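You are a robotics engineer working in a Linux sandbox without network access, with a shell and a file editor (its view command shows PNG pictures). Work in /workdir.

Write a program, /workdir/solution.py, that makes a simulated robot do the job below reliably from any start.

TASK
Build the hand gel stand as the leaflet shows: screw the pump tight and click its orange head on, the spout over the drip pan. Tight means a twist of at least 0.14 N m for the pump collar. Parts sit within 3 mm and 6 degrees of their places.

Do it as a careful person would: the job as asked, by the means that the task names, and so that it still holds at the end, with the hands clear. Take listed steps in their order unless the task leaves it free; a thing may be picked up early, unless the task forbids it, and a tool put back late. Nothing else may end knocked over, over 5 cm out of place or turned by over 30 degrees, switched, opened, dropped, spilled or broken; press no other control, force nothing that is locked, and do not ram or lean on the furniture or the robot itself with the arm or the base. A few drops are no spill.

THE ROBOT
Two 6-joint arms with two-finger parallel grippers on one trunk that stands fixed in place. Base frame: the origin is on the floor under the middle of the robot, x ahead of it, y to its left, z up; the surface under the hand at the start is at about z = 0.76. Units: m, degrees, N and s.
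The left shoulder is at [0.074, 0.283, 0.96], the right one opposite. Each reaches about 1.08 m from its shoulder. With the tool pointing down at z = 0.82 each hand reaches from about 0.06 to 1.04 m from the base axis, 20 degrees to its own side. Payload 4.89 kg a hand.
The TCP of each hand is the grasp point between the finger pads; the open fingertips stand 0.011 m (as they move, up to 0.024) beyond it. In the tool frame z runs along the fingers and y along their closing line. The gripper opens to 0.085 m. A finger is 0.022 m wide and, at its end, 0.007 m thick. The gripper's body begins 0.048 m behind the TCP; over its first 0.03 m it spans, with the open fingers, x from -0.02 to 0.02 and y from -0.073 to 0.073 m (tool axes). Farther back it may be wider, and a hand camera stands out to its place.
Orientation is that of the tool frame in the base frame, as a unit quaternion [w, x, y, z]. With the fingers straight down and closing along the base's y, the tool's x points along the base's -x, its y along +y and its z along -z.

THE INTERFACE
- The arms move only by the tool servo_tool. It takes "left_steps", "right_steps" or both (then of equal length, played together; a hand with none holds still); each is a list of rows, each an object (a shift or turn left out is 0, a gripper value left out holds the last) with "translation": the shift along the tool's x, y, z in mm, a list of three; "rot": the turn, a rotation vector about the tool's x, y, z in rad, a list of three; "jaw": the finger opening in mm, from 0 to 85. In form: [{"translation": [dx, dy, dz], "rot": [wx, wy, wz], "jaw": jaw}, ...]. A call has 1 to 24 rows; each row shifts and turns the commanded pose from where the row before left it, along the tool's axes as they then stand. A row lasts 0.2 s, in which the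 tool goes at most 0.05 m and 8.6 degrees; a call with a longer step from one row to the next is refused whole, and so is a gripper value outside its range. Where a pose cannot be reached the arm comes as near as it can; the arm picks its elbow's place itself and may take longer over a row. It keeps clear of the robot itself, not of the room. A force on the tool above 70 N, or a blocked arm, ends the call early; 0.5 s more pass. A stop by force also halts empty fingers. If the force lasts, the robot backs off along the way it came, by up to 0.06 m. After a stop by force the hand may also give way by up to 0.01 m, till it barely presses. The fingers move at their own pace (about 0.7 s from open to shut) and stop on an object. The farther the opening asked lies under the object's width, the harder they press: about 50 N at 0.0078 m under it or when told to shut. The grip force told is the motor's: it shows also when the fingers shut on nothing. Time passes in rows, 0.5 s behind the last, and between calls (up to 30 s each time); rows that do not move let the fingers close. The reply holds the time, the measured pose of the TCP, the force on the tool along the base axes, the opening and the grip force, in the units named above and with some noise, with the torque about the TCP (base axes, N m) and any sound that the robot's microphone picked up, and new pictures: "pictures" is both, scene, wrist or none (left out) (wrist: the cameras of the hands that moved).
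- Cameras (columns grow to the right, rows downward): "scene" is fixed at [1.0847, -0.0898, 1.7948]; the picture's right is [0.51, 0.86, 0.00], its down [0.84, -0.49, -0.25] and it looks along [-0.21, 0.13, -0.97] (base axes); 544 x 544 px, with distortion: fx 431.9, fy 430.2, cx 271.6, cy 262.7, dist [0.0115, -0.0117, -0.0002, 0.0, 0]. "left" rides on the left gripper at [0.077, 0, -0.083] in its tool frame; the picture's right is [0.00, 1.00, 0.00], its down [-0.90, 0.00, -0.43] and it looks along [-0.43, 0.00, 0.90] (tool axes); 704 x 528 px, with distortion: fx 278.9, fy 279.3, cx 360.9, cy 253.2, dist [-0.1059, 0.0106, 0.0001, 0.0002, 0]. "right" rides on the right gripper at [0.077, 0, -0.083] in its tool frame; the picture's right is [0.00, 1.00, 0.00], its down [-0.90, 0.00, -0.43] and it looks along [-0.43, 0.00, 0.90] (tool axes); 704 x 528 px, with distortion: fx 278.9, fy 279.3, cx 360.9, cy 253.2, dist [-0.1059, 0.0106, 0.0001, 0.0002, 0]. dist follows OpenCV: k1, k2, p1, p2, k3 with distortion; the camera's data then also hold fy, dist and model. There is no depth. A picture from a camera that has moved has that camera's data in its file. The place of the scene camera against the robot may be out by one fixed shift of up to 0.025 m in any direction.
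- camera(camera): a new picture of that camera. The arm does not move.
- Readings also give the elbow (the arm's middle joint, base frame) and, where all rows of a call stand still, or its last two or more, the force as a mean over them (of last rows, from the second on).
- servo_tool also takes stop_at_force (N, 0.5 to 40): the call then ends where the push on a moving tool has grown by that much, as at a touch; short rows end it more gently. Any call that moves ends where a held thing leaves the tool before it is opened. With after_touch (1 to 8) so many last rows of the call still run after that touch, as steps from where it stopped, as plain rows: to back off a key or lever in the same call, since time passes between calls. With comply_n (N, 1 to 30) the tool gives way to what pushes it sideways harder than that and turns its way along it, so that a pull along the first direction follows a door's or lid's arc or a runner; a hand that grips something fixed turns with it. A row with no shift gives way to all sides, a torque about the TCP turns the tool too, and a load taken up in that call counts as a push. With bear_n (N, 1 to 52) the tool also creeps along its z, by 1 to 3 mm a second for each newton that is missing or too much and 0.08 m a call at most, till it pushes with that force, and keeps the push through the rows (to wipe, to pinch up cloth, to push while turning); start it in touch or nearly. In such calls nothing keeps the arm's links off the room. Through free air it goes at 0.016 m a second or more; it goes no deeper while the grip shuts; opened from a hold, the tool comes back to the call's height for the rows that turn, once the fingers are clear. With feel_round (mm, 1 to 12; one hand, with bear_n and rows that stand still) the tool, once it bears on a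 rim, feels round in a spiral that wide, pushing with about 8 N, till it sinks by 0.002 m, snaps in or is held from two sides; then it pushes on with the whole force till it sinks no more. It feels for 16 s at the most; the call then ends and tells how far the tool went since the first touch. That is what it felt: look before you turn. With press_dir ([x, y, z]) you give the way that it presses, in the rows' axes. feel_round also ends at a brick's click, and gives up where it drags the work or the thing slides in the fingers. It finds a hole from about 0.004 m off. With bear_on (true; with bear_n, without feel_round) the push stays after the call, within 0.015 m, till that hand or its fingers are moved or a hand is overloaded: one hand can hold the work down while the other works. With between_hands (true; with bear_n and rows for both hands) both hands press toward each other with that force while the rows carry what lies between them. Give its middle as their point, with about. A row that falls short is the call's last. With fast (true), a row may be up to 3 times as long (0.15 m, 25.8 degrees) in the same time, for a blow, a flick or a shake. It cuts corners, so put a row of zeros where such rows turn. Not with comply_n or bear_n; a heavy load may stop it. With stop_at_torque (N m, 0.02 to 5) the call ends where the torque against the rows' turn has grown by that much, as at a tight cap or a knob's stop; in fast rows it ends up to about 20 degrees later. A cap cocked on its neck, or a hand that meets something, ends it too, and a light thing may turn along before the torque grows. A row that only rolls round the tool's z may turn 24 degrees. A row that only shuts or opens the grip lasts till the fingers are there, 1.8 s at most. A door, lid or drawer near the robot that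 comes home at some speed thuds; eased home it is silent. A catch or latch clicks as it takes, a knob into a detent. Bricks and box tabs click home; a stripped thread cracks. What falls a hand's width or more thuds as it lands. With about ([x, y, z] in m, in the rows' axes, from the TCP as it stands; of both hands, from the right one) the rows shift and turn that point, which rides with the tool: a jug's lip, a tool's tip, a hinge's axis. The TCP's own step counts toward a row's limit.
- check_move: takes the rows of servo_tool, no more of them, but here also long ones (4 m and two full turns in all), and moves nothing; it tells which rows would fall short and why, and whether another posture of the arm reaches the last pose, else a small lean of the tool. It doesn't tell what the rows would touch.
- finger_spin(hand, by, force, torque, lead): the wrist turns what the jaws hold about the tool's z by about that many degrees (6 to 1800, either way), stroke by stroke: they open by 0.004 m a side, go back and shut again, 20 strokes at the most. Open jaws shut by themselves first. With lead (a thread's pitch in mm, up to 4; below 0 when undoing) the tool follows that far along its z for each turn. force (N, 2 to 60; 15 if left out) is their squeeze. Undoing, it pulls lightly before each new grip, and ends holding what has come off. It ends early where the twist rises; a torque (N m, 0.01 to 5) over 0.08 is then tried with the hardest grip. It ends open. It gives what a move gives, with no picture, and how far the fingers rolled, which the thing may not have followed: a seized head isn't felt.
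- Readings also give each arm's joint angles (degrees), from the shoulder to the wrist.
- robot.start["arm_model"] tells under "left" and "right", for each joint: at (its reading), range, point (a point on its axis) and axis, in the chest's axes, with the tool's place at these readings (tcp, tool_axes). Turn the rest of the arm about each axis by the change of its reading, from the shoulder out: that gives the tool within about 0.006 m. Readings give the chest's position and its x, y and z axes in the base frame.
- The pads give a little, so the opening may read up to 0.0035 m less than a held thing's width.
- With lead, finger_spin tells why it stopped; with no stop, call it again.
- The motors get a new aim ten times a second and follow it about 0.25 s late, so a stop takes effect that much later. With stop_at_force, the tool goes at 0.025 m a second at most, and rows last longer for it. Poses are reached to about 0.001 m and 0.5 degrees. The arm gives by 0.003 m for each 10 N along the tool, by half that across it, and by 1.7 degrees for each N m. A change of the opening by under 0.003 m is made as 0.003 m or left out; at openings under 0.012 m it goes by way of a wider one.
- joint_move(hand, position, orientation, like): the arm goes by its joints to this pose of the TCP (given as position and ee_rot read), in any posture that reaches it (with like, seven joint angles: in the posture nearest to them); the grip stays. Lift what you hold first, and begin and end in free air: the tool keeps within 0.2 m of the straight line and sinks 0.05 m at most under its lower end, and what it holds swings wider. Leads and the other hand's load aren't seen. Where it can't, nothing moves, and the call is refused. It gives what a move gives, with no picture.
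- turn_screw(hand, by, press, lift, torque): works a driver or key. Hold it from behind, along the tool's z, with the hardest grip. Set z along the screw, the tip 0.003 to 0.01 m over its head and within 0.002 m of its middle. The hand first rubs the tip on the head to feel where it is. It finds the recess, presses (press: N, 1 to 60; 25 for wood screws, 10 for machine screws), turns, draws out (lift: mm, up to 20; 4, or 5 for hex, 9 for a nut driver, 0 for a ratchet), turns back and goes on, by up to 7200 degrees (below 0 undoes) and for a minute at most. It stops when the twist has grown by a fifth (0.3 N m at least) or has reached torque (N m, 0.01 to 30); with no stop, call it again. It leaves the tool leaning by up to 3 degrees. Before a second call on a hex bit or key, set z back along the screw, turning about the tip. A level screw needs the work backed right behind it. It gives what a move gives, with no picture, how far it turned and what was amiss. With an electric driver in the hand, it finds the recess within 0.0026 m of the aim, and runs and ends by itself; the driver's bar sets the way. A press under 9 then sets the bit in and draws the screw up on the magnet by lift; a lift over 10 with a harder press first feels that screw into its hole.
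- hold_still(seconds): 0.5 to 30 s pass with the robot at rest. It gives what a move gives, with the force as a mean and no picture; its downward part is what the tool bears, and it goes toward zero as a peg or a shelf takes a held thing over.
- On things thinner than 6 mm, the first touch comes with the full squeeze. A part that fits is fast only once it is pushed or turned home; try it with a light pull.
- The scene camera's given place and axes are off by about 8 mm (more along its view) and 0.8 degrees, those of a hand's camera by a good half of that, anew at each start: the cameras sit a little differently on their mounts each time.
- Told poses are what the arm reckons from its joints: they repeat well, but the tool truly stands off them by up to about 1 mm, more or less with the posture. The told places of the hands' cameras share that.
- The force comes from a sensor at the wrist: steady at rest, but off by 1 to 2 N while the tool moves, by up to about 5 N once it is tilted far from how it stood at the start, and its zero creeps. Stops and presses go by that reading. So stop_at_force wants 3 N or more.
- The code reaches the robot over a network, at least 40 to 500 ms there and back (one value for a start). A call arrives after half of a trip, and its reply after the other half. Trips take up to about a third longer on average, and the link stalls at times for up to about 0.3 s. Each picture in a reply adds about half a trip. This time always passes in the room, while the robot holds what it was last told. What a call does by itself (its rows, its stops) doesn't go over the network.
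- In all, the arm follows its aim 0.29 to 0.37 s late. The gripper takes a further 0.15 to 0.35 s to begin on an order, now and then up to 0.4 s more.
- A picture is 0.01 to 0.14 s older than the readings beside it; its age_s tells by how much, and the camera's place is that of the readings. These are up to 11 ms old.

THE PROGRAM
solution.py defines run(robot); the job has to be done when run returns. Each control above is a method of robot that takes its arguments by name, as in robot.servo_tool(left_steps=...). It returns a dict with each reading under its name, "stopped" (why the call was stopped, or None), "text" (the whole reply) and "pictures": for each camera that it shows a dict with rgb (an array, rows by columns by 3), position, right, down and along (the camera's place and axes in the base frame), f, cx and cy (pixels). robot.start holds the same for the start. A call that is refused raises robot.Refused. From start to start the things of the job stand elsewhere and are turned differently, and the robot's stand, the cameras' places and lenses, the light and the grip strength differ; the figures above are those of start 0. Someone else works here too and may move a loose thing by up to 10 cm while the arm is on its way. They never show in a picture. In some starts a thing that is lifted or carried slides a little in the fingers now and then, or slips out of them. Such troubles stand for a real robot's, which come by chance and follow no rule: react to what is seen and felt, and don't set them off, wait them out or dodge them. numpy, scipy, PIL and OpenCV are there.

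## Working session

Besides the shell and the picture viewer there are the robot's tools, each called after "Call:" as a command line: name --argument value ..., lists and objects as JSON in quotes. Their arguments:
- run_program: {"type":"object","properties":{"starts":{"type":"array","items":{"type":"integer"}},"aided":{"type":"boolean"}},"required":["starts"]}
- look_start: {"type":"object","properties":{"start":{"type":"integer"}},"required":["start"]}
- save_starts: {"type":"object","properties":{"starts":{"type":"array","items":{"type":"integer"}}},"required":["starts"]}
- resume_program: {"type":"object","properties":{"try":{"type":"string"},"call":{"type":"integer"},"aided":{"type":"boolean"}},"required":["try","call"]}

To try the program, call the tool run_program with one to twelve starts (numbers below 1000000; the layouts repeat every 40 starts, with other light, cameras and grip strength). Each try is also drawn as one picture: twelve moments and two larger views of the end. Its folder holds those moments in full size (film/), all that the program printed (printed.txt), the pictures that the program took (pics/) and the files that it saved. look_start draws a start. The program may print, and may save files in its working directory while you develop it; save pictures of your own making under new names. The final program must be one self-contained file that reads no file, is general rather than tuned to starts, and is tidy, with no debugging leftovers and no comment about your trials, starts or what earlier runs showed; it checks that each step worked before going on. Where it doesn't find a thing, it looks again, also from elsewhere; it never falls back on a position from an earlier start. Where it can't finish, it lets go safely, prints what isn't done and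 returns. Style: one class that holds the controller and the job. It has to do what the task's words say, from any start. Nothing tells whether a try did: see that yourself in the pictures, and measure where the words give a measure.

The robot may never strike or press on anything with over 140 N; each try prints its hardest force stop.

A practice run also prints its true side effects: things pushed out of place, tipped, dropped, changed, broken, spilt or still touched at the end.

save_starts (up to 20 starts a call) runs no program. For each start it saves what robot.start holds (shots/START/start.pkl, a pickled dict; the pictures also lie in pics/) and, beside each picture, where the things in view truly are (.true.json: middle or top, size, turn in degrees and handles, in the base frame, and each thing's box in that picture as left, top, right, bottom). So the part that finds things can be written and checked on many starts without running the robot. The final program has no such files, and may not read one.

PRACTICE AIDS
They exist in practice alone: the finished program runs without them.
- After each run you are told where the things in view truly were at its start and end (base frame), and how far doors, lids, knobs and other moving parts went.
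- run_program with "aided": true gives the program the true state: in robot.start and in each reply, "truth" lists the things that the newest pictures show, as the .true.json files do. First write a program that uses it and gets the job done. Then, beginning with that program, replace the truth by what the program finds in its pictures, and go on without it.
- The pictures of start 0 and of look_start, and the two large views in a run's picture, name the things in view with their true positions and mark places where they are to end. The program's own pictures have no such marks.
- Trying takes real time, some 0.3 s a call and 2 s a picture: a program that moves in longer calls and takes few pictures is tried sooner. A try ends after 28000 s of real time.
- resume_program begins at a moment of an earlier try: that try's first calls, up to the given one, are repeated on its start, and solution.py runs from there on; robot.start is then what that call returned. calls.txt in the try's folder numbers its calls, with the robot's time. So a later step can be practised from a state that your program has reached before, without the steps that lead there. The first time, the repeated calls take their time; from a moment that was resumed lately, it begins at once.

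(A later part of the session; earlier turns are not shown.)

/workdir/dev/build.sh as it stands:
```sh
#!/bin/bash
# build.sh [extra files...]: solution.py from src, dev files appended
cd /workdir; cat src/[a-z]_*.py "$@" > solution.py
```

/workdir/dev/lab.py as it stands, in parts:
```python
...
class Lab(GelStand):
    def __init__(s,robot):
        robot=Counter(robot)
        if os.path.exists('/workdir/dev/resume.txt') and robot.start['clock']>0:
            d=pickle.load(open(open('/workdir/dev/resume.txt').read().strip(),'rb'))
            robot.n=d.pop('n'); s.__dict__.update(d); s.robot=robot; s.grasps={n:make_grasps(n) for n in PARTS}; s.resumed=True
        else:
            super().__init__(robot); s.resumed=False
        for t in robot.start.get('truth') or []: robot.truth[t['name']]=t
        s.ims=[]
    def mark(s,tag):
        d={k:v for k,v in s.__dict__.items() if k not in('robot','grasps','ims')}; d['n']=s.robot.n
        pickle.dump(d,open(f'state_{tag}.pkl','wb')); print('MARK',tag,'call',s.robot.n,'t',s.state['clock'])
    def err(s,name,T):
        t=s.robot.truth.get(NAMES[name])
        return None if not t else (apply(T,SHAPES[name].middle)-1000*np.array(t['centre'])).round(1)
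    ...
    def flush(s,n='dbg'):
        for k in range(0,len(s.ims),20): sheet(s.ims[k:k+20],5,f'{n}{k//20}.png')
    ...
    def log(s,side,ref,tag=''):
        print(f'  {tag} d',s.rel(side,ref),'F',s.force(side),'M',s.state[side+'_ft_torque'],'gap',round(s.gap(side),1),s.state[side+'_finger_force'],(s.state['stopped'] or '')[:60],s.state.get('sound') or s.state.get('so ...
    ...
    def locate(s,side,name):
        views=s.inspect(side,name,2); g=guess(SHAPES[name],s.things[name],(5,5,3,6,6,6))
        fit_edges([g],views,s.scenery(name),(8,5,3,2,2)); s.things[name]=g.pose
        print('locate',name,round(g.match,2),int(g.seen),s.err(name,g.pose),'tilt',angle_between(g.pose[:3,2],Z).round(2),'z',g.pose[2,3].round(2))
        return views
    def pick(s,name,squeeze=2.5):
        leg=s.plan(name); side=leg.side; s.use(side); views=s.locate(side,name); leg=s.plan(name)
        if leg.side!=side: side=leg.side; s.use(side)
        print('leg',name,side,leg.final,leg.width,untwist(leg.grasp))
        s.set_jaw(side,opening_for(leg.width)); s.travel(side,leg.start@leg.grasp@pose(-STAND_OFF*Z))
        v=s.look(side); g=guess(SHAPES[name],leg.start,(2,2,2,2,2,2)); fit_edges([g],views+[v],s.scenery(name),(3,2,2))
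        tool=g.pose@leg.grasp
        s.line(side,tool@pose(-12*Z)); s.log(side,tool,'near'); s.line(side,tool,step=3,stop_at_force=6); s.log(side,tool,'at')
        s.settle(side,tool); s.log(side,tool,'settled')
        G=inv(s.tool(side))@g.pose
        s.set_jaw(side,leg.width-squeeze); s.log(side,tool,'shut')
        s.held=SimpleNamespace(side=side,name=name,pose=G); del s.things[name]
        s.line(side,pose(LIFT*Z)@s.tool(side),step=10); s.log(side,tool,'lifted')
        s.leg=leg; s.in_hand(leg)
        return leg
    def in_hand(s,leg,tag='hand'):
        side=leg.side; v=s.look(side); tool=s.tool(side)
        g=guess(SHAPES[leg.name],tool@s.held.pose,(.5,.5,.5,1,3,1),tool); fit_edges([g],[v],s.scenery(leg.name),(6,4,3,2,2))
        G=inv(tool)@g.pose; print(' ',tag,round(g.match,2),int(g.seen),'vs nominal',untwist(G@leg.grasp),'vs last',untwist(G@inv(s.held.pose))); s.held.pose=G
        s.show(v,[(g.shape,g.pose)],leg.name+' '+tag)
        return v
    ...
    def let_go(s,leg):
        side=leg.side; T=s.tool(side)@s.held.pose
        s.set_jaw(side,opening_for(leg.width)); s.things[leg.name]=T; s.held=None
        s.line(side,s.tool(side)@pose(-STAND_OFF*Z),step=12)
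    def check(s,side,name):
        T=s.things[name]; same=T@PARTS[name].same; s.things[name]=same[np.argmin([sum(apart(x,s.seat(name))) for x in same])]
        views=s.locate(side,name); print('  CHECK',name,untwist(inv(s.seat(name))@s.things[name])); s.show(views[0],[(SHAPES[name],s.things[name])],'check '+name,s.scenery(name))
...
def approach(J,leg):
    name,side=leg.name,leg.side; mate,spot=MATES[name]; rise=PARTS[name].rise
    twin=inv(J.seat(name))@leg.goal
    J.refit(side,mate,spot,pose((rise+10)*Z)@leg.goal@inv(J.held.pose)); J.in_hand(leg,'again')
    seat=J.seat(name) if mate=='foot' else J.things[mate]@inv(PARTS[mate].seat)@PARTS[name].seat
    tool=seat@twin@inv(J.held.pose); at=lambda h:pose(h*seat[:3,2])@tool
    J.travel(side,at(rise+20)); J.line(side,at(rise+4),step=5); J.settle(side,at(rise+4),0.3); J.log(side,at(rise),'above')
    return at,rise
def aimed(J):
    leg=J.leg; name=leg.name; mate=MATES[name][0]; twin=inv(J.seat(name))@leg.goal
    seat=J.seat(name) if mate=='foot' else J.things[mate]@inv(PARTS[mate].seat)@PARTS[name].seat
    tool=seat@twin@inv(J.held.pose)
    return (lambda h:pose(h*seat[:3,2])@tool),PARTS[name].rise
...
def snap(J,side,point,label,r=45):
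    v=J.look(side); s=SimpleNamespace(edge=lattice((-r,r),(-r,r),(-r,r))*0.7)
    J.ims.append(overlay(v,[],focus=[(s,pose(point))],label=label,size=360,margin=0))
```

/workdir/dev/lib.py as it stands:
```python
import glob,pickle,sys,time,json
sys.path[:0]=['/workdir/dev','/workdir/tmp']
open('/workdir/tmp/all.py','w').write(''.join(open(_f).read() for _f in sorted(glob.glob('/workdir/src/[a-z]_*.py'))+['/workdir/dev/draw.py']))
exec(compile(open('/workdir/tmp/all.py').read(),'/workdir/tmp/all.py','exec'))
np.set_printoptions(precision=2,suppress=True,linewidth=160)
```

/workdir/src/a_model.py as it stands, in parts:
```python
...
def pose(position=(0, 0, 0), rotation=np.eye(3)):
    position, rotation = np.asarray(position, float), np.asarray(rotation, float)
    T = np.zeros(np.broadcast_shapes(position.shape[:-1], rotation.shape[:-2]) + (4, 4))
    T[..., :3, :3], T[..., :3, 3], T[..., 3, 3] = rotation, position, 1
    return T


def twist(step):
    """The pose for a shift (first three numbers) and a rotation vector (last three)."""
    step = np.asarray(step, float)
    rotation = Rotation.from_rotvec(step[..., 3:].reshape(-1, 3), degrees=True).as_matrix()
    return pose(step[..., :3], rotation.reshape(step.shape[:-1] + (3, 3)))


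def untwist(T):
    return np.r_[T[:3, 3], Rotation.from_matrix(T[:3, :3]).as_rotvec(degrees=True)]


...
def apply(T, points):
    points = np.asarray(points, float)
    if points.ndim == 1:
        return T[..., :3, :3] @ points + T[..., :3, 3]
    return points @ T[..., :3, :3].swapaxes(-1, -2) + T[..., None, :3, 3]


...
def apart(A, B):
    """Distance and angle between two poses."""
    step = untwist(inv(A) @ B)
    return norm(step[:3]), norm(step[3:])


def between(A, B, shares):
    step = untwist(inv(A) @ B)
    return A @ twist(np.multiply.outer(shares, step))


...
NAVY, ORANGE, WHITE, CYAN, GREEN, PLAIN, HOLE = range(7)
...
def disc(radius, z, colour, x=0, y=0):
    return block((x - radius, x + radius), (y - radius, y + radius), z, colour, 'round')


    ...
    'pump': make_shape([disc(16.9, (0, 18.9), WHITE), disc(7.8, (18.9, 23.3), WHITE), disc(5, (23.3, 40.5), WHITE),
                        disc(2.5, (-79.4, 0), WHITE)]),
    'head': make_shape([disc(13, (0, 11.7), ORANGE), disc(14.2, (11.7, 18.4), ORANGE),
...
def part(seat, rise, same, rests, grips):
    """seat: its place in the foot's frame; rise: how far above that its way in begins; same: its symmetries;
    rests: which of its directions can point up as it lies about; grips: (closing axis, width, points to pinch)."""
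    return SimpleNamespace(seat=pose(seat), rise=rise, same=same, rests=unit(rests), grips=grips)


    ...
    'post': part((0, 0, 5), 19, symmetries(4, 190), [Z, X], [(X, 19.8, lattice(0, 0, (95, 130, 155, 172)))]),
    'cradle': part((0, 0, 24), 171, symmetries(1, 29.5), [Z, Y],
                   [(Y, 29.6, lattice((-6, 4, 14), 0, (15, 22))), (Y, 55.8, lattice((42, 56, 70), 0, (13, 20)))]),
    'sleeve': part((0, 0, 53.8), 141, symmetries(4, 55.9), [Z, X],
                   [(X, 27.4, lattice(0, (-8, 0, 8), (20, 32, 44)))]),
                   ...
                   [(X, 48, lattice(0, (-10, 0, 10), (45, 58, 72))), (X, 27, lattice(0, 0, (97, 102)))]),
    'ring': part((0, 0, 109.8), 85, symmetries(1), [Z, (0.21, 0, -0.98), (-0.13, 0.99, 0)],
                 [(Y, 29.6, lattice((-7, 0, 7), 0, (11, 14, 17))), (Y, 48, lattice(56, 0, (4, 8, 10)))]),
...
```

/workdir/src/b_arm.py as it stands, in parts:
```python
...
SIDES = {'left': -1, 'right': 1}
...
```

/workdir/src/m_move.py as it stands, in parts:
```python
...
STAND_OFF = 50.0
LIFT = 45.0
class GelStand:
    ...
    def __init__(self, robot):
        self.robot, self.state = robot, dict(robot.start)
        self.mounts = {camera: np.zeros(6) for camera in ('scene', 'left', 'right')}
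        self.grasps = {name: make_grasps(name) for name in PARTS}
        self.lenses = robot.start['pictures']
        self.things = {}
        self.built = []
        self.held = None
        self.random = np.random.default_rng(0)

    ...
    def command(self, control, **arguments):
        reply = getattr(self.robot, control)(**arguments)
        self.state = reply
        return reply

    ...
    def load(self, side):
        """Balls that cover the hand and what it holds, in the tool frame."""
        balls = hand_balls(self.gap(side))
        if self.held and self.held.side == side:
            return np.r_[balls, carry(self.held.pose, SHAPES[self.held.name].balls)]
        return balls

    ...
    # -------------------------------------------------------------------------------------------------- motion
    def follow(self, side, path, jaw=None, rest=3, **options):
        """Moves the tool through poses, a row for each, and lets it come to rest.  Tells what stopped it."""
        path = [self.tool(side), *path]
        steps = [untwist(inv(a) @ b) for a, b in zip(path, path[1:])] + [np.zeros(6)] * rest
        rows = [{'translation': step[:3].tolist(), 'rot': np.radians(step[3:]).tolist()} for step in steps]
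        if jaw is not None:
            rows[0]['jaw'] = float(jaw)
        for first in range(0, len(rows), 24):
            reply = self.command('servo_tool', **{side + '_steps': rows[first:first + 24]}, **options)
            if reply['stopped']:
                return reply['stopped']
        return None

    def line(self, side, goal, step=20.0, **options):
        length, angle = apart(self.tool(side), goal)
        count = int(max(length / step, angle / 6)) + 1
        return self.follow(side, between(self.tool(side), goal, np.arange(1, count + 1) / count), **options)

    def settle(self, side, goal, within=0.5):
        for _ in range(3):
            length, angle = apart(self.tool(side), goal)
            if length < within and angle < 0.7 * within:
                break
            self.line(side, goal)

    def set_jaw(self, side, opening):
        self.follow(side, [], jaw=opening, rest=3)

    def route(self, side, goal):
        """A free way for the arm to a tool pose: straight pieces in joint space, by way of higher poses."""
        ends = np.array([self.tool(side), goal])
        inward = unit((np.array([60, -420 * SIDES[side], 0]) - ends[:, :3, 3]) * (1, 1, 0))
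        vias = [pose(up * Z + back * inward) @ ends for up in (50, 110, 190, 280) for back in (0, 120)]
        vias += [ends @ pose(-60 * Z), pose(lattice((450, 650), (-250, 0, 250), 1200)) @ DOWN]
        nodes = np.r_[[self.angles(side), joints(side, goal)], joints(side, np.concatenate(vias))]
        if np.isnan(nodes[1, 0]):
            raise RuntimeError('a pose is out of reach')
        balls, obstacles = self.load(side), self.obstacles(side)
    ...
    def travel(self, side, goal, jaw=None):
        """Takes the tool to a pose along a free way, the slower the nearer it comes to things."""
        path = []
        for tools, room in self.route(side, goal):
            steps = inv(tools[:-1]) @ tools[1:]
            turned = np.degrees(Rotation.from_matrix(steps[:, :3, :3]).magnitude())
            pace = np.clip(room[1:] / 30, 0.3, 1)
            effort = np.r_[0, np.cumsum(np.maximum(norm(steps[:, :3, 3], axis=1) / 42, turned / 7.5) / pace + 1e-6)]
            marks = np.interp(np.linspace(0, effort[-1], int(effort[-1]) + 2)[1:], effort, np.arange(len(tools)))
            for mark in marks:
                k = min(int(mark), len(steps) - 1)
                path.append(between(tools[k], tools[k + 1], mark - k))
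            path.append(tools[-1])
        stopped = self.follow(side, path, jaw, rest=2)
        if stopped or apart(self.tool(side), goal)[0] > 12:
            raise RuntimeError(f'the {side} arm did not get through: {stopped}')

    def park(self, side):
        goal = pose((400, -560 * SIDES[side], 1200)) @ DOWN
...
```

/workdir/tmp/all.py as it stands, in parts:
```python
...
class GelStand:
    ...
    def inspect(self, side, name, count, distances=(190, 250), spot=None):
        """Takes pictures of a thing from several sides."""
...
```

Call:
run_program --starts '[16]' --aided true

```text
start 16: the program ran to its end; ended at 92 s after 36 calls; force stops 0; side effects: none; picture: runs/016_start16/film.png
truly, at the start (base frame, m): drip pan middle [0.563, 0.221, 0.781], turned -76.0 degrees; drip grid middle [0.774, 0.229, 0.785], turned -19.0 degrees; square post middle [0.805, 0.13, 0.866], turned -90.0 degrees; bottle cradle middle [0.674, 0.129, 0.786], turned 108.0 degrees; spacer sleeve middle [0.795, 0.337, 0.788], turned 3.0 degrees; empty refill bottle middle [0.714, -0.152, 0.826], turned 134.0 degrees; neck ring middle [0.597, -0.284, 0.781], turned 145.0 degrees; hand gel sign middle [0.844, -0.285, 0.816], turned 18.0 degrees; pump collar middle [0.889, -0.133, 0.777], turned -96.0 degrees; pump head middle [0.507, -0.171, 0.769], turned -83.0 degrees; wet wipe pack middle [0.602, 0.509, 0.836], turned -7.0 degrees; gel stand foot middle [0.693, -0.02, 0.783], turned -90.0 degrees; green parts board middle [0.71, -0.02, 0.808], turned -90.0 degrees; wet wipe pack middle [0.708, 0.462, 0.785], turned -4.0 degrees; wet wipe pack middle [0.692, 0.565, 0.876], turned -87.0 degrees; wet wipe pack middle [0.434, 0.488, 0.785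], turned -40.0 degrees
truly, at the end (base frame, m): drip pan middle [0.563, 0.221, 0.781], turned -76.0 degrees; drip grid middle [0.774, 0.229, 0.785], turned -19.0 degrees; square post middle [0.805, 0.13, 0.866], turned -90.0 degrees; bottle cradle middle [0.674, 0.129, 0.786], turned 108.0 degrees; spacer sleeve middle [0.795, 0.337, 0.788], turned 3.0 degrees; empty refill bottle middle [0.714, -0.152, 0.826], turned 134.0 degrees; neck ring middle [0.597, -0.284, 0.781], turned 145.0 degrees; hand gel sign middle [0.844, -0.285, 0.816], turned 18.0 degrees; pump collar middle [0.889, -0.133, 0.777], turned -96.0 degrees; pump head middle [0.507, -0.171, 0.769], turned -83.0 degrees; gel stand foot middle [0.693, -0.02, 0.783], turned -90.0 degrees; green parts board middle [0.71, -0.02, 0.808], turned -90.0 degrees; wet wipe pack middle [0.602, 0.509, 0.836], turned -7.0 degrees
0. ] 
20x.44 want [0.  0.  8.8 0.  0.  0. ] got [ 0.6 -0.8  7.2  0.   0.   0. ] 
20x.66 want [ 0.  13.2  0.   0.   0.   0. ] got [-0.1 14.   0.4  0.   0.   0. ] 
20x1.37 want [ 27.4 -27.4   0.    0.    0.    0. ] got [ 27.6 -27.5   0.3   0.    0.    0. ] 
20x.004 want [0.   0.   0.   4.58 0.   0.  ] got [ 0.5   0.1  -0.2   4.47 -0.11  0.  ] 
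20x.0004 want [0.  0.  0.  0.  0.  1.6] got [0.   0.   0.   0.   0.17 1.48] 
20x.014 want [ 0.    0.    0.    0.    0.   16.04] got [-0.09  0.2  -0.02  0.39 -0.3  16.03] 
20x-.016 want [  0.     0.     0.     0.     0.   -18.33] got [  0.1   -0.35  -0.07  -0.33  -0.04 -18.19] 
big want [ 65.78  33.4  -30.64  10.73  15.81  56.56] got [ 65.68  32.92 -31.06  10.86  16.1   56.5 ] 
big want [-71.14  34.03  12.81 -10.73 -15.81 -56.56] got [-71.    34.69  12.79 -10.32 -16.11 -56.45] 
r want [0.   0.   0.   0.   0.11 0.  ] got [ 0.   -0.1   0.01 -0.46  0.23 -0.01] 
r want [0.   0.   0.   0.   0.11 0.  ] got [ 0.  0.  0.  0. -0. -0.] 
r want [0.   0.   0.   0.   0.11 0.  ] got [ 0.  0.  0.  0. -0. -0.] 
r want [0.   0.   0.   0.   0.11 0.  ] got [ 0.  0.  0.  0. -0. -0.] 
r want [0.   0.   0.   0.   0.11 0.  ] got [ 0.  0.  0.  0. -0. -0.] 
r want [0.   0.   0.   0.   0.11 0.  ] got [ 0.  0.  0.  0. -0. -0.] 
r want [0.   0.   0.   0.   0.11 0.  ] got [-0.1  -0.   -0.   -0.    0.69 -0.03] 
r want [0.   0.   0.   0.   0.11 0.  ] got [0. 0. 0. 0. 0. 0.] 
t want [0.   0.   0.25 0.   0.   0.  ] got [0. 0. 0. 0. 0. 0.] 
t want [0.   0.   0.25 0.   0.   0.  ] got [0. 0. 0. 0. 0. 0.] 
t want [0.   0.   0.25 0.   0.   0.  ] got [-0.12  0.17  0.89  0.    0.    0.  ] 
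t want [0.   0.   0.25 0.   0.   0.  ] got [0. 0. 0. 0. 0. 0.] 
t want [0.   0.   0.25 0.   0.   0.  ] got [0. 0. 0. 0. 0. 0.] 
t want [0.   0.   0.25 0.   0.   0.  ] got [0. 0. 0. 0. 0. 0.] 
t want [0.   0.   0.25 0.   0.   0.  ] got [0. 0. 0. 0. 0. 0.] 
t want [0.   0.   0.25 0.   0.   0.  ] got [ 0.08 -0.02  1.01  0.    0.    0.  ] 
t want [0.   0.25 0.   0.   0.   0.  ] got [0. 0. 0. 0. 0. 0.] 
t want [0.   0.25 0.   0.   0.   0.  ] got [0. 0. 0. 0. 0. 0.] 
t want [0.   0.25 0.   0.   0.   0.  ] got [0. 0. 0. 0. 0. 0.] 
t want [0.   0.25 0.   0.   0.   0.  ] got [ 0.49  0.9  -0.06  0.    0.    0.  ] 
t want [0.   0.25 0.   0.   0.   0.  ] got [0. 0. 0. 0. 0. 0.] 
t want [0.   0.25 0.   0.   0.   0.  ] got [0. 0. 0. 0. 0. 0.] 
t want [0.   0.25 0.   0.   0.   0.  ] got [0. 0. 0. 0. 0. 0.] 
t want [0.   0.25 0.   0.   0.   0.  ] got [-0.51  0.7   0.04  0.    0.    0.  ]
```

```bash
cd /workdir
python - <<'EOF'
s=open('/workdir/src/m_move.py').read()
a=s.index("    def follow(");b=s.index("    def set_jaw(")
s=s[:a]+'''    def follow(self, side, path, jaw=None, rest=3, **options):
        """Moves the tool through poses, a row for each, and lets it come to rest.  Tells what stopped it."""
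        rows, aims = [], [self.aim[side]]
        for goal in path:
            step = untwist(inv(aims[-1]) @ goal)
            shift, rot = step[:3].round(1), np.radians(step[3:]).round(3)
            rows.append({'translation': shift.tolist(), 'rot': rot.tolist()})
            aims.append(aims[-1] @ twist(np.r_[shift, np.degrees(rot)]))
        rows, aims = rows + [{} for _ in range(rest)], aims + aims[-1:] * rest
        if jaw is not None:
            rows[0]['jaw'] = float(jaw)
        for first in range(0, len(rows), 24):
            stopped = self.command('servo_tool', **{side + '_steps': rows[first:first + 24]}, **options)['stopped']
            played = aims[first:first + 25]
            self.aim[side] = played[-1]
            if stopped:
                fine = np.concatenate([between(a, b, np.linspace(0, 1, 20)) for a, b in zip(played, played[1:])])
                misses = apply(fine, 30 * np.eye(3)) - apply(self.tool(side), 30 * np.eye(3))
                self.aim[side] = fine[norm(misses, axis=(1, 2)).argmin()]
                return stopped
        return None

    def line(self, side, goal, step=20.0, **options):
        length, angle = apart(self.aim[side], goal)
        count = int(max(length / step, angle / 6)) + 1
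        return self.follow(side, between(self.aim[side], goal, np.arange(1, count + 1) / count), **options)

    def settle(self, side, within=0.8):
        """In free air: takes out what the tool stands off its aim."""
        goal = self.aim[side]
        for _ in range(2):
            length, angle = apart(self.tool(side), goal)
            if length > within or angle > 0.6:
                self.aim[side] = self.tool(side) if angle > 0.6 else pose(self.tool(side)[:3, 3], goal[:3, :3])
                self.line(side, goal)

'''+s[b:]
s=s.replace("""        self.things = {}
""","""        self.aim = {side: self.tool(side) for side in SIDES}
        self.things = {}
""")
s=s.replace("""            raise RuntimeError(f'the {side} arm did not get through: {stopped}')
""","""            raise RuntimeError(f'the {side} arm did not get through: {stopped}')
        self.settle(side, 1.5)
""")
open('/workdir/src/m_move.py','w').write(s)
s=open('/workdir/dev/lab.py').read()
s=s.replace("s.resumed=True\n","s.resumed=True\n            if 'aim' not in d: s.aim={h:s.tool(h) for h in SIDES}\n")
s=s.replace("s.settle(side,tool); s.log(side,tool,'settled')","").replace("J.settle(side,at(rise+4),0.3)","J.settle(side)")
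s=s.replace("pose(LIFT*Z)@s.tool(side)","pose(LIFT*Z)@s.aim[side]").replace("s.tool(side)@pose(-STAND_OFF*Z)","s.aim[side]@pose(-STAND_OFF*Z)")
s=s.replace("s.log(side,tool,'near'); ","s.settle(side); ").replace(" s.log(side,tool,'shut')","").replace("; s.log(side,tool,'lifted')","; s.log(side,pose(LIFT*Z)@tool,'lifted')")
open('/workdir/dev/lab.py','w').write(s)
EOF
cat > dev/x1.py <<'EOF'
def insert(J,leg,at=None,rise=None):
    name=leg.name; side=leg.side
    if at is None: at,rise=approach(J,leg); J.mark('above_'+name)
    J.line(side,at(rise-5),step=0.7,stop_at_force=3); J.log(side,at(0),'enter')
    if J.state['stopped']: return False
    if name=='ring':
        J.line(side,at(29),step=3,stop_at_force=9); J.log(side,at(0),'slide'); J.mark('neck')
        J.line(side,at(20),step=0.7,stop_at_force=5); J.log(side,at(0),'neck')
        if J.state['stopped']: return False
    J.line(side,at(4),step=3,stop_at_force=9); J.log(side,at(0),'slide')
    if J.state['stopped']: return False
    J.line(side,at(-4),step=0.7,stop_at_force=5); J.log(side,at(0),'home')
    J.in_hand(leg,'seated')
    J.let_go(leg); J.check(side,name); J.mark('done_'+name); return True
def run(robot):
    J=Lab(robot)
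    try:
        if not insert(J,J.leg,*aimed(J)): return
        if not insert(J,J.pick('ring')): return
        T=pickle.load(open('/workdir/tmp/fit2.pkl','rb'))[0][16,'pump collar']; T[:3,3]*=1000
        J.things['pump']=T
        for k in range(3):
            leg=J.pick('pump'); side=leg.side
            if leg.final: break
            tool=leg.goal@inv(J.held.pose); J.travel(side,pose(LIFT*Z)@tool); J.line(side,pose(4*Z)@tool,step=10); J.line(side,pose(-4*Z)@tool,step=0.7,stop_at_force=3); J.log(side,tool,'down')
            J.let_go(leg); J.mark(f'staged{k}')
        at,rise=approach(J,leg); J.mark('above_pump')
        J.line(side,at(14),step=3,stop_at_force=4); J.log(side,at(0),'tube')
        J.line(side,at(-8),step=0.7,stop_at_force=4); J.log(side,at(0),'home'); J.mark('on_pump')
        J.in_hand(leg,'seated')
        J.let_go(leg); J.check(side,'pump'); J.mark('set_pump')
    finally: J.flush()
EOF
dev/build.sh dev/draw.py dev/lab.py dev/x1.py
```

```text
(no output)
```

Call:
resume_program --try "013_start16" --call 273 --aided true

```text
start 16: the program ran to its end; ended at 815 s after 120 calls; force stops 0; side effects: none; picture: runs/017_start16/film.png
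truly, at the start (base frame, m): drip pan middle [0.563, 0.221, 0.781], turned -76.0 degrees; drip grid middle [0.774, 0.229, 0.785], turned -19.0 degrees; square post middle [0.805, 0.13, 0.866], turned -90.0 degrees; bottle cradle middle [0.674, 0.129, 0.786], turned 108.0 degrees; spacer sleeve middle [0.795, 0.337, 0.788], turned 3.0 degrees; empty refill bottle middle [0.714, -0.152, 0.826], turned 134.0 degrees; neck ring middle [0.597, -0.284, 0.781], turned 145.0 degrees; hand gel sign middle [0.844, -0.285, 0.816], turned 18.0 degrees; pump collar middle [0.889, -0.133, 0.777], turned -96.0 degrees; pump head middle [0.507, -0.171, 0.769], turned -83.0 degrees; wet wipe pack middle [0.602, 0.509, 0.836], turned -7.0 degrees; gel stand foot middle [0.693, -0.02, 0.783], turned -90.0 degrees; green parts board middle [0.71, -0.02, 0.808], turned -90.0 degrees; wet wipe pack middle [0.708, 0.462, 0.785], turned -4.0 degrees; wet wipe pack middle [0.692, 0.565, 0.876], turned -87.0 degrees; wet wipe pack middle [0.434, 0.488, 0.785], turned -40.0 degrees
truly, at the end (base frame, m): drip pan middle [0.643, -0.02, 0.798], turned -90.0 degrees; drip grid middle [0.642, -0.02, 0.806], turned -90.0 degrees; square post middle [0.76, -0.02, 0.871], turned -90.0 degrees; bottle cradle middle [0.725, -0.02, 0.81], turned -90.0 degrees; spacer sleeve middle [0.76, -0.02, 0.853], turned -90.0 degrees; empty refill bottle middle [0.703, -0.02, 0.85], turned 180.0 degrees; neck ring middle [0.728, -0.021, 0.891], turned -89.0 degrees; hand gel sign middle [0.844, -0.285, 0.816], turned 18.0 degrees; pump collar middle [0.611, 0.218, 0.788], turned 135.0 degrees; pump head middle [0.507, -0.171, 0.769], turned -83.0 degrees; gel stand foot middle [0.693, -0.02, 0.783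], turned -90.0 degrees; green parts board middle [0.71, -0.02, 0.808], turned -90.0 degrees; travel wipe sachet middle [0.453, 0.538, 0.815], turned -78.0 degrees; gel stand leaflet middle [1.047, -0.162, 0.893], turned -90.0 degrees; wet wipe pack middle [0.602, 0.509, 0.836], turned -7.0 degrees; wet wipe pack middle [0.434, 0.488, 0.785], turned -40.0 degrees
truly, parts that move: kitchen scale tare button slides from 0 (shut) to 2 (open) mm: -0 at the start, -0 to -0 on the way, -0 at the end
9.28]
  at d [ 0.14 -0.   -0.38 -0.35  0.03 -0.19] F [-0.02  0.11  0.39] M [-0.04, 0.05, -0.02] gap 49.9 0.1  
  lifted d [ 0.44  0.1  -0.18 -0.35  0.03 -0.19] F [-0.12 -0.23 -0.19] M [0.03, 0.0, -0.03] gap 33.6 16.7  
  hand 0.83 245 vs nominal [-0.04  0.25 -0.35 -0.14 -0.58  0.02] vs last [-0.06  0.09  0.02 -0.13 -0.23  0.22]
  down d [ 0.62 -0.01 -0.15  0.06 -0.12  0.01] F [0.2 0.4 0.9] M [-0.02, 0.02, -0.03] gap 33.6 17.0 stopped in row 10 (right hand): the force on the tool change 
MARK staged0 call 338 t 692.8
locate pump 0.18 498 [ 15.  -15.7  -2.4] tilt 88.87 z 786.0
leg pump right False 33.8 [  0.    19.75  10.5   69.28  69.28 -69.28]
  at d [ 0.15 -0.63 -0.02  0.31 -0.13  0.08] F [1.8  1.92 5.11] M [-0.02, -0.01, -0.04] gap 53.3 1.7  
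  lifted d [-1.05 -0.93 -1.62 -0.35 -0.01 -0.03] F [ 0.13  0.47 -0.14] M [-0.01, 0.04, -0.04] gap 31.2 0.0  
  hand 0.04 231 vs nominal [-0.4   0.7  -0.11 -0.05 -0.97  0.25] vs last [-0.1   0.14 -0.09 -0.19 -1.27  0.17]
  down d [ 0.28 -0.19 -3.69 -0.24 -0.13 -0.17] F [0.17 0.16 0.3 ] M [-0.02, 0.04, -0.01] gap 31.2 0.0  
MARK staged1 call 360 t 746.0
locate pump 0.03 569 [  32.5 -484.8   -3.5] tilt 89.55 z 784.68
leg pump right True 33.8 [   0.    -15.13   18.13 -100.84  100.84   41.77]
  at d [ 0.16 -0.55 -0.66  0.01 -0.07  0.04] F [ 0.22 -0.39  2.71] M [-0.25, -0.01, 0.01] gap 50.4 0.0  
  lifted d [-0.24 -0.15  0.04  0.01 -0.07  0.04] F [-0.17 -0.16  2.28] M [-0.25, -0.03, -0.05] gap 31.2 0.1  
  hand 0.04 283 vs nominal [ 0.76 -0.07 -0.17 -0.2   0.02  0.17] vs last [-0.1   0.09 -0.08 -0.22  0.03  0.09]
  mate bottle 0.79 999 moved [-0.67  0.45  0.    0.1   0.19 -0.18] vs seat [ 0.42 -0.62 -0.12  0.09  0.08 -0.3 ]
  again 0.21 287 vs nominal [ 0.99 -0.39  0.09  0.01  2.36  0.42] vs last [ 0.24 -0.32  0.29  0.21  2.34  0.25]
  above d [-0.08  0.12  3.48  0.11  0.32 -0.02] F [ 0.6   2.74 -1.03] M [-0.38, 0.0, -0.34] gap 31.2 0.0  
MARK above_pump call 382 t 788.2
  tube d [ 0.24  0.19 13.78  0.11  0.32 -0.02] F [ 0.64  2.53 -1.01] M [-0.31, -0.04, -0.26] gap 31.2 0.1  
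  home d [ 0.34  0.29 -3.52  0.11  0.04  0.02] F [ 0.4  2.3 -0.5] M [-0.32, -0.06, -0.25] gap 31.2 0.1 stopped in row 5 (right hand): the force on the tool changed 
MARK on_pump call 386 t 802.7
  seated 0.36 165 vs nominal [ 1.04 -0.44  0.04  0.43  2.7   0.06] vs last [ 0.05 -0.05 -0.04  0.41  0.34 -0.37]
locate pump 0.26 450 [  94.3 -238.8   84.4] tilt 3.39 z 891.86
  CHECK pump [-0.95 -0.27 -3.89  1.1   3.22 -3.02]
MARK set_pump call 393 t 814.4
```

```bash
cd /workdir; head -32 runs/017_start16/printed.txt | cut -c1-170
```

```text
  enter d [-0.05  0.28 25.7  -0.14  0.37  0.06] F [ 0.35 -1.01  1.08] M [0.15, 0.08, 0.05] gap 48.0 17.6  
  slide d [ 0.05  0.08  4.2  -0.14  0.37  0.06] F [ 0.75 -0.98  1.  ] M [0.15, 0.12, 0.05] gap 48.0 16.8  
  home d [-0.05  0.28 -0.   -0.14  0.37  0.06] F [ 0.8 -1.4  1.8] M [0.16, 0.09, 0.07] gap 48.0 17.3 stopped in row 13 (left hand): the force on the tool changed 
  seated 0.75 463 vs nominal [ 0.25 -0.08 -0.06 -0.05  0.4  -0.23] vs last [ 0.04  0.02  0.03  0.    0.17 -0.09]
locate bottle 0.78 962 [-0.7  0.4 -0.3] tilt 0.13 z 794.63
  CHECK bottle [ 1.1  -1.07 -0.12 -0.01 -0.11 -0.11]
MARK done_bottle call 283 t 562.5
locate ring 0.85 955 [-0.6  0.9 -0.3] tilt 0.6 z 771.18
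leg ring left True 29.6 [  15.08    0.     30.99 -173.87   -0.     46.59]
  at d [ 0.87 -0.54  0.34 -0.21  0.48  0.04] F [ 1.1  -0.83  0.35] M [0.12, 0.14, -0.11] gap 45.6 0.0  
  lifted d [ 0.77 -0.54 -0.46 -0.21  0.48  0.04] F [ 1.   -0.44  0.18] M [0.03, 0.15, -0.09] gap 30.0 17.9  
  hand 0.88 408 vs nominal [ 0.11 -0.44  0.31  0.07  0.46  0.03] vs last [-0.01  0.59 -0.    0.28  0.01 -0.14]
  mate post 0.75 407 moved [-0.02  0.42  0.18  0.12  0.    2.25] vs seat [-1.27 -0.11 -0.22  0.2   0.03  0.28]
  again 0.86 406 vs nominal [ 0.49 -0.2   0.46  0.07  0.61  0.12] vs last [0.38 0.24 0.15 0.01 0.15 0.09]
  above d [ 0.34  0.09  4.36  0.    0.24 -0.03] F [ 0.46 -1.43  2.28] M [0.19, 0.18, 0.14] gap 30.0 17.4  
MARK above_ring call 306 t 603.9
  enter d [ 0.43 -0.01 80.56  0.    0.24 -0.03] F [ 0.27 -1.42  2.53] M [0.19, 0.21, 0.13] gap 30.0 17.8  
  slide d [-0.37 -0.41 29.66  0.    0.24 -0.03] F [ 0.86 -1.54  2.1 ] M [0.16, 0.2, 0.11] gap 30.0 17.5  
MARK neck call 308 t 612.7
  neck d [ 0.03 -0.51 20.26  0.    0.24 -0.03] F [ 0.38 -1.64  2.27] M [0.19, 0.2, 0.11] gap 30.0 17.0  
  slide d [-0.17 -0.31  3.96  0.    0.24 -0.03] F [ 0.54 -1.75  2.17] M [0.19, 0.2, 0.11] gap 30.0 17.6  
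  home d [-0.07 -0.51  1.46  0.    0.24 -0.03] F [ 1.  -1.5  3.5] M [0.18, 0.27, 0.11] gap 30.0 17.8 stopped in row 8 (left hand): the force on the tool changed  
  seated 0.84 225 vs nominal [ 0.39 -0.01  0.38  0.18  0.65  0.32] vs last [-0.1   0.19 -0.08  0.11  0.04  0.2 ]
locate ring 0.8 640 [-1.   0.4  0.2] tilt 0.88 z 881.67
  CHECK ring [-0.41 -0.49  1.14 -0.73  0.53  0.48]
MARK done_ring call 318 t 634.1
locate pump 0.85 544 [-0.4 -0.5 -0.6] tilt 89.97 z 776.43
leg pump right False 33.8 [  0.   -19.75  10.5  -69.28  69.28  69.28]
  at d [ 0.14 -0.   -0.38 -0.35  0.03 -0.19] F [-0.02  0.11  0.39] M [-0.04, 0.05, -0.02] gap 49.9 0.1  
  lifted d [ 0.44  0.1  -0.18 -0.35  0.03 -0.19] F [-0.12 -0.23 -0.19] M [0.03, 0.0, -0.03] gap 33.6 16.7  
  hand 0.83 245 vs nominal [-0.04  0.25 -0.35 -0.14 -0.58  0.02] vs last [-0.06  0.09  0.02 -0.13 -0.23  0.22]
  down d [ 0.62 -0.01 -0.15  0.06 -0.12  0.01] F [0.2 0.4 0.9] M [-0.02, 0.02, -0.03] gap 33.6 17.0 stopped in row 10 (right hand): the force on the tool change 
```

View /workdir/runs/017_start16/dbg0.png

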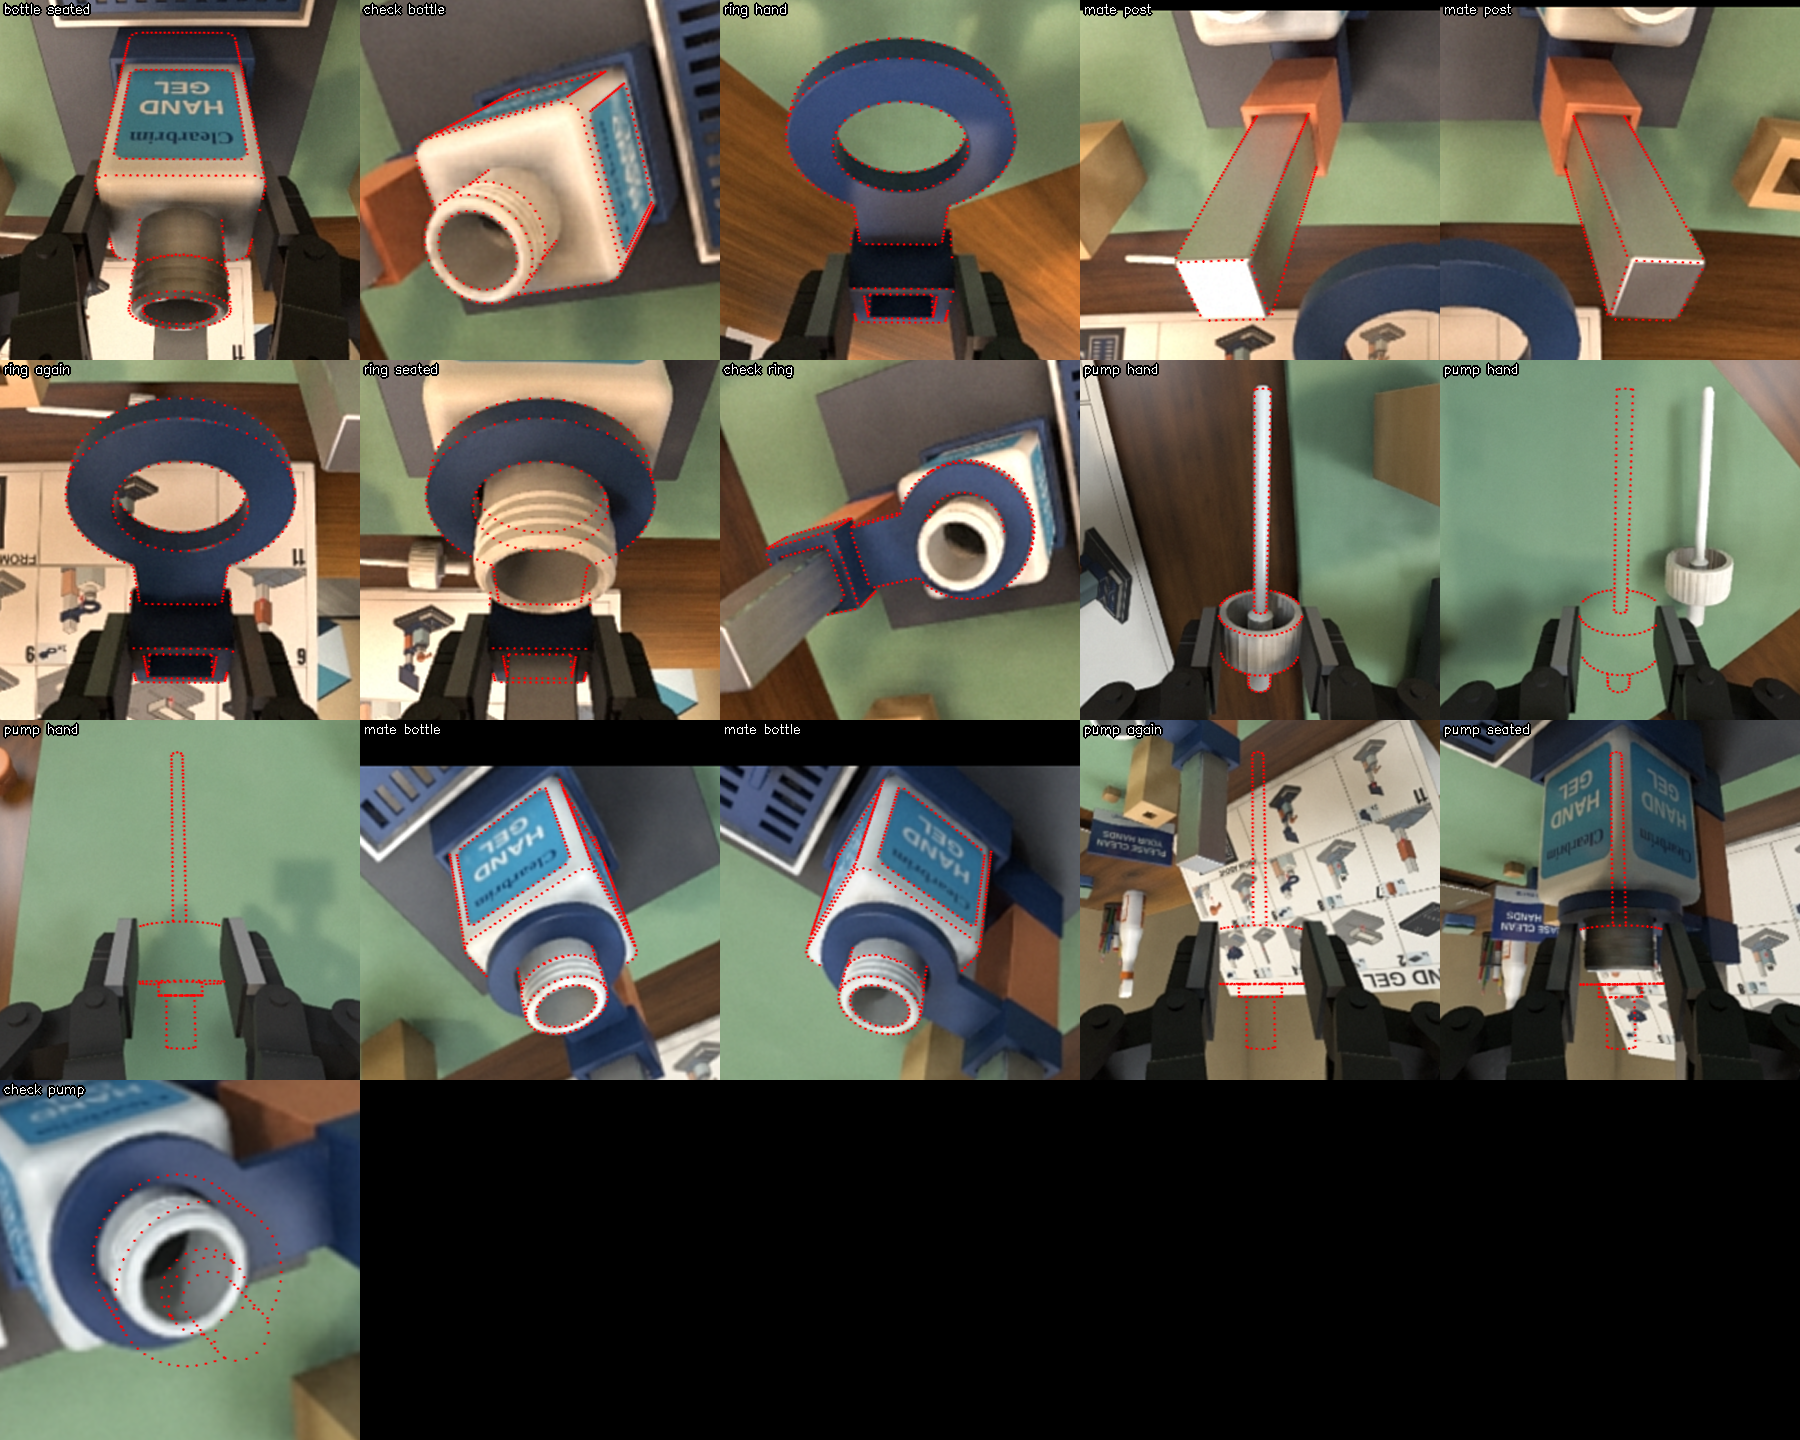

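```bash
cd /workdir; echo /workdir/runs/017_start16/state_staged0.pkl > dev/resume.txt
python - <<'EOF'
s=open('/workdir/dev/lab.py').read()
s=s.replace("views=s.inspect(side,name,2); g=guess","views=s.inspect(side,name,2); e=s.err(name,s.things[name])\n        if e is not None and norm(e)>5: print('CHEAT',e); s.things[name]=pose(-e)@s.things[name]\n        g=guess")
open('/workdir/dev/lab.py','w').write(s)
s=open('/workdir/src/a_model.py').read()
s=s.replace("part((0, 0, 109.8), 85","part((0, 0, 110.8), 85").replace("part((0, 0, 53.8), 141","part((0, 0, 54.2), 141").replace("part((0, 0, 24), 171","part((0, 0, 24.4), 171")
s=s.replace("disc(2.5, (-79.4, 0), WHITE)]),","disc(2.5, (-79.4, 0), WHITE)]),")
open('/workdir/src/a_model.py','w').write(s)
EOF
cat > dev/x1.py <<'EOF'
def run(robot):
    J=Lab(robot)
    try:
        for k in range(3):
            leg=J.pick('pump'); side=leg.side
            if leg.final: break
            tool=leg.goal@inv(J.held.pose); J.travel(side,pose(LIFT*Z)@tool); J.line(side,pose(4*Z)@tool,step=10); J.line(side,pose(-4*Z)@tool,step=0.7,stop_at_force=3); J.log(side,tool,'down')
            J.let_go(leg); J.mark(f'staged{k}')
        at,rise=approach(J,leg); J.mark('above_pump')
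        J.line(side,at(14),step=3,stop_at_force=4); J.log(side,at(0),'tube')
        J.line(side,at(-8),step=0.7,stop_at_force=4); J.log(side,at(0),'home'); J.mark('on_pump')
        J.in_hand(leg,'seated')
        J.let_go(leg); J.check(side,'pump'); J.mark('set_pump')
    finally: J.flush()
EOF
dev/build.sh dev/draw.py dev/lab.py dev/x1.py
```

```text
(no output)
```

Call:
resume_program --try "017_start16" --call 338 --aided true

```text
start 16: the program ran to its end; ended at 807 s after 52 calls; force stops 0; side effects: none; picture: runs/018_start16/film.png
truly, at the start (base frame, m): drip pan middle [0.563, 0.221, 0.781], turned -76.0 degrees; drip grid middle [0.774, 0.229, 0.785], turned -19.0 degrees; square post middle [0.805, 0.13, 0.866], turned -90.0 degrees; bottle cradle middle [0.674, 0.129, 0.786], turned 108.0 degrees; spacer sleeve middle [0.795, 0.337, 0.788], turned 3.0 degrees; empty refill bottle middle [0.714, -0.152, 0.826], turned 134.0 degrees; neck ring middle [0.597, -0.284, 0.781], turned 145.0 degrees; hand gel sign middle [0.844, -0.285, 0.816], turned 18.0 degrees; pump collar middle [0.889, -0.133, 0.777], turned -96.0 degrees; pump head middle [0.507, -0.171, 0.769], turned -83.0 degrees; wet wipe pack middle [0.602, 0.509, 0.836], turned -7.0 degrees; gel stand foot middle [0.693, -0.02, 0.783], turned -90.0 degrees; green parts board middle [0.71, -0.02, 0.808], turned -90.0 degrees; wet wipe pack middle [0.708, 0.462, 0.785], turned -4.0 degrees; wet wipe pack middle [0.692, 0.565, 0.876], turned -87.0 degrees; wet wipe pack middle [0.434, 0.488, 0.785], turned -40.0 degrees
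truly, at the end (base frame, m): drip pan middle [0.643, -0.02, 0.798], turned -90.0 degrees; drip grid middle [0.642, -0.02, 0.806], turned -90.0 degrees; square post middle [0.76, -0.02, 0.871], turned -90.0 degrees; bottle cradle middle [0.725, -0.02, 0.81], turned -90.0 degrees; spacer sleeve middle [0.76, -0.02, 0.853], turned -90.0 degrees; empty refill bottle middle [0.704, -0.02, 0.85], turned 180.0 degrees; neck ring middle [0.728, -0.021, 0.891], turned -90.0 degrees; hand gel sign middle [0.844, -0.285, 0.816], turned 18.0 degrees; pump collar middle [0.704, -0.02, 0.877], turned 20.0 degrees; pump head middle [0.507, -0.171, 0.769], turned -83.0 degrees; gel stand foot middle [0.693, -0.02, 0.783], turned -90.0 degrees; green parts board middle [0.71, -0.02, 0.808], turned -90.0 degrees; travel wipe sachet middle [0.453, 0.538, 0.815], turned -78.0 degrees; gel stand leaflet middle [1.047, -0.162, 0.893], turned -90.0 degrees; wet wipe pack middle [0.602, 0.509, 0.836], turned -7.0 degrees; wet wipe pack middle [0.434, 0.488, 0.785], turned -40.0 degrees
truly, parts that move: kitchen scale tare button slides from 0 (shut) to 2 (open) mm: -0 at the start, -0 to -0 on the way, -0 at the end
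CHEAT [ 16.  -16.2  -0.6]
locate pump 0.77 547 [-0.4 -0.1 -0.2] tilt 89.97 z 787.83
leg pump right False 33.8 [  0.   -19.75  10.5  -69.28  69.28  69.28]
  at d [ 0.38  0.67 -0.56  0.02 -0.05  0.1 ] F [0.33 0.39 0.43] M [-0.05, 0.09, -0.01] gap 49.7 0.0  
  lifted d [ 0.18  0.37  0.04  0.02 -0.05  0.1 ] F [-0.28  0.22 -0.29] M [-0.05, -0.05, -0.03] gap 33.1 17.3  
  hand 0.79 242 vs nominal [ 0.3   0.02 -0.6  -0.32  0.72  0.  ] vs last [-0.44  0.22 -0.03 -0.3   0.67 -0.09]
  down d [-0.81  0.32  0.61 -0.17  0.25  0.08] F [ 0.5 -0.1  0.4] M [0.02, 0.06, -0.02] gap 33.1 17.4 stopped in row 11 (right hand): the force on the tool change 
MARK staged0 call 358 t 742.1
CHEAT [-9.   0.1  0.4]
locate pump 0.84 535 [-0.3 -0.7 -0.4] tilt 90.1 z 787.52
leg pump right True 33.8 [   0.    -15.13   18.13 -100.84  100.84   41.77]
  at d [-0.23  0.2   0.4  -0.26  0.23 -0.36] F [-0.14 -0.45  2.78] M [-0.28, -0.06, -0.05] gap 49.7 0.1  
  lifted d [-0.63  0.2   0.4  -0.26  0.19  0.16] F [-0.23 -0.22  2.26] M [-0.24, -0.01, 0.01] gap 33.6 17.4  
  hand 0.79 278 vs nominal [-0.34  0.    0.26  0.14 -1.16 -0.11] vs last [ 0.08 -0.23  0.13  0.04 -1.42  0.3 ]
  mate bottle 0.78 986 moved [-0.74  0.4  -0.02  0.15  0.17 -0.21] vs seat [ 0.36 -0.67 -0.14  0.14  0.06 -0.32]
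  again 0.69 280 vs nominal [ 0.06 -0.24  0.52  0.29 -1.37  0.1 ] vs last [ 0.4  -0.24  0.25  0.15 -0.22  0.22]
  above d [ 0.05  0.24  3.38 -0.17 -0.   -0.  ] F [ 0.68  2.28 -1.12] M [-0.33, -0.02, -0.26] gap 33.6 16.7  
MARK above_pump call 380 t 782.6
  tube d [ 0.09  0.38 13.98 -0.28  0.   -0.08] F [ 0.87  2.34 -1.15] M [-0.33, 0.05, -0.31] gap 33.6 17.2  
  home d [ 0.39  0.38  0.78 -0.17 -0.   -0.  ] F [ 0.8  1.9 -0.1] M [-0.26, -0.01, -0.23] gap 33.6 17.1 stopped in row 22 (right hand): the force on the tool change 
MARK on_pump call 383 t 795.1
  seated 0.76 161 vs nominal [ 0.06 -0.13  0.63  0.04 -0.11  0.19] vs last [-0.    0.1   0.12 -0.25  1.27  0.09]
locate pump 0.78 450 [-0.7 -0.1 -1. ] tilt 0.28 z 895.44
  CHECK pump [-0.11 -0.53 -0.31 -0.05 -0.25 -3.29]
MARK set_pump call 390 t 806.5
```

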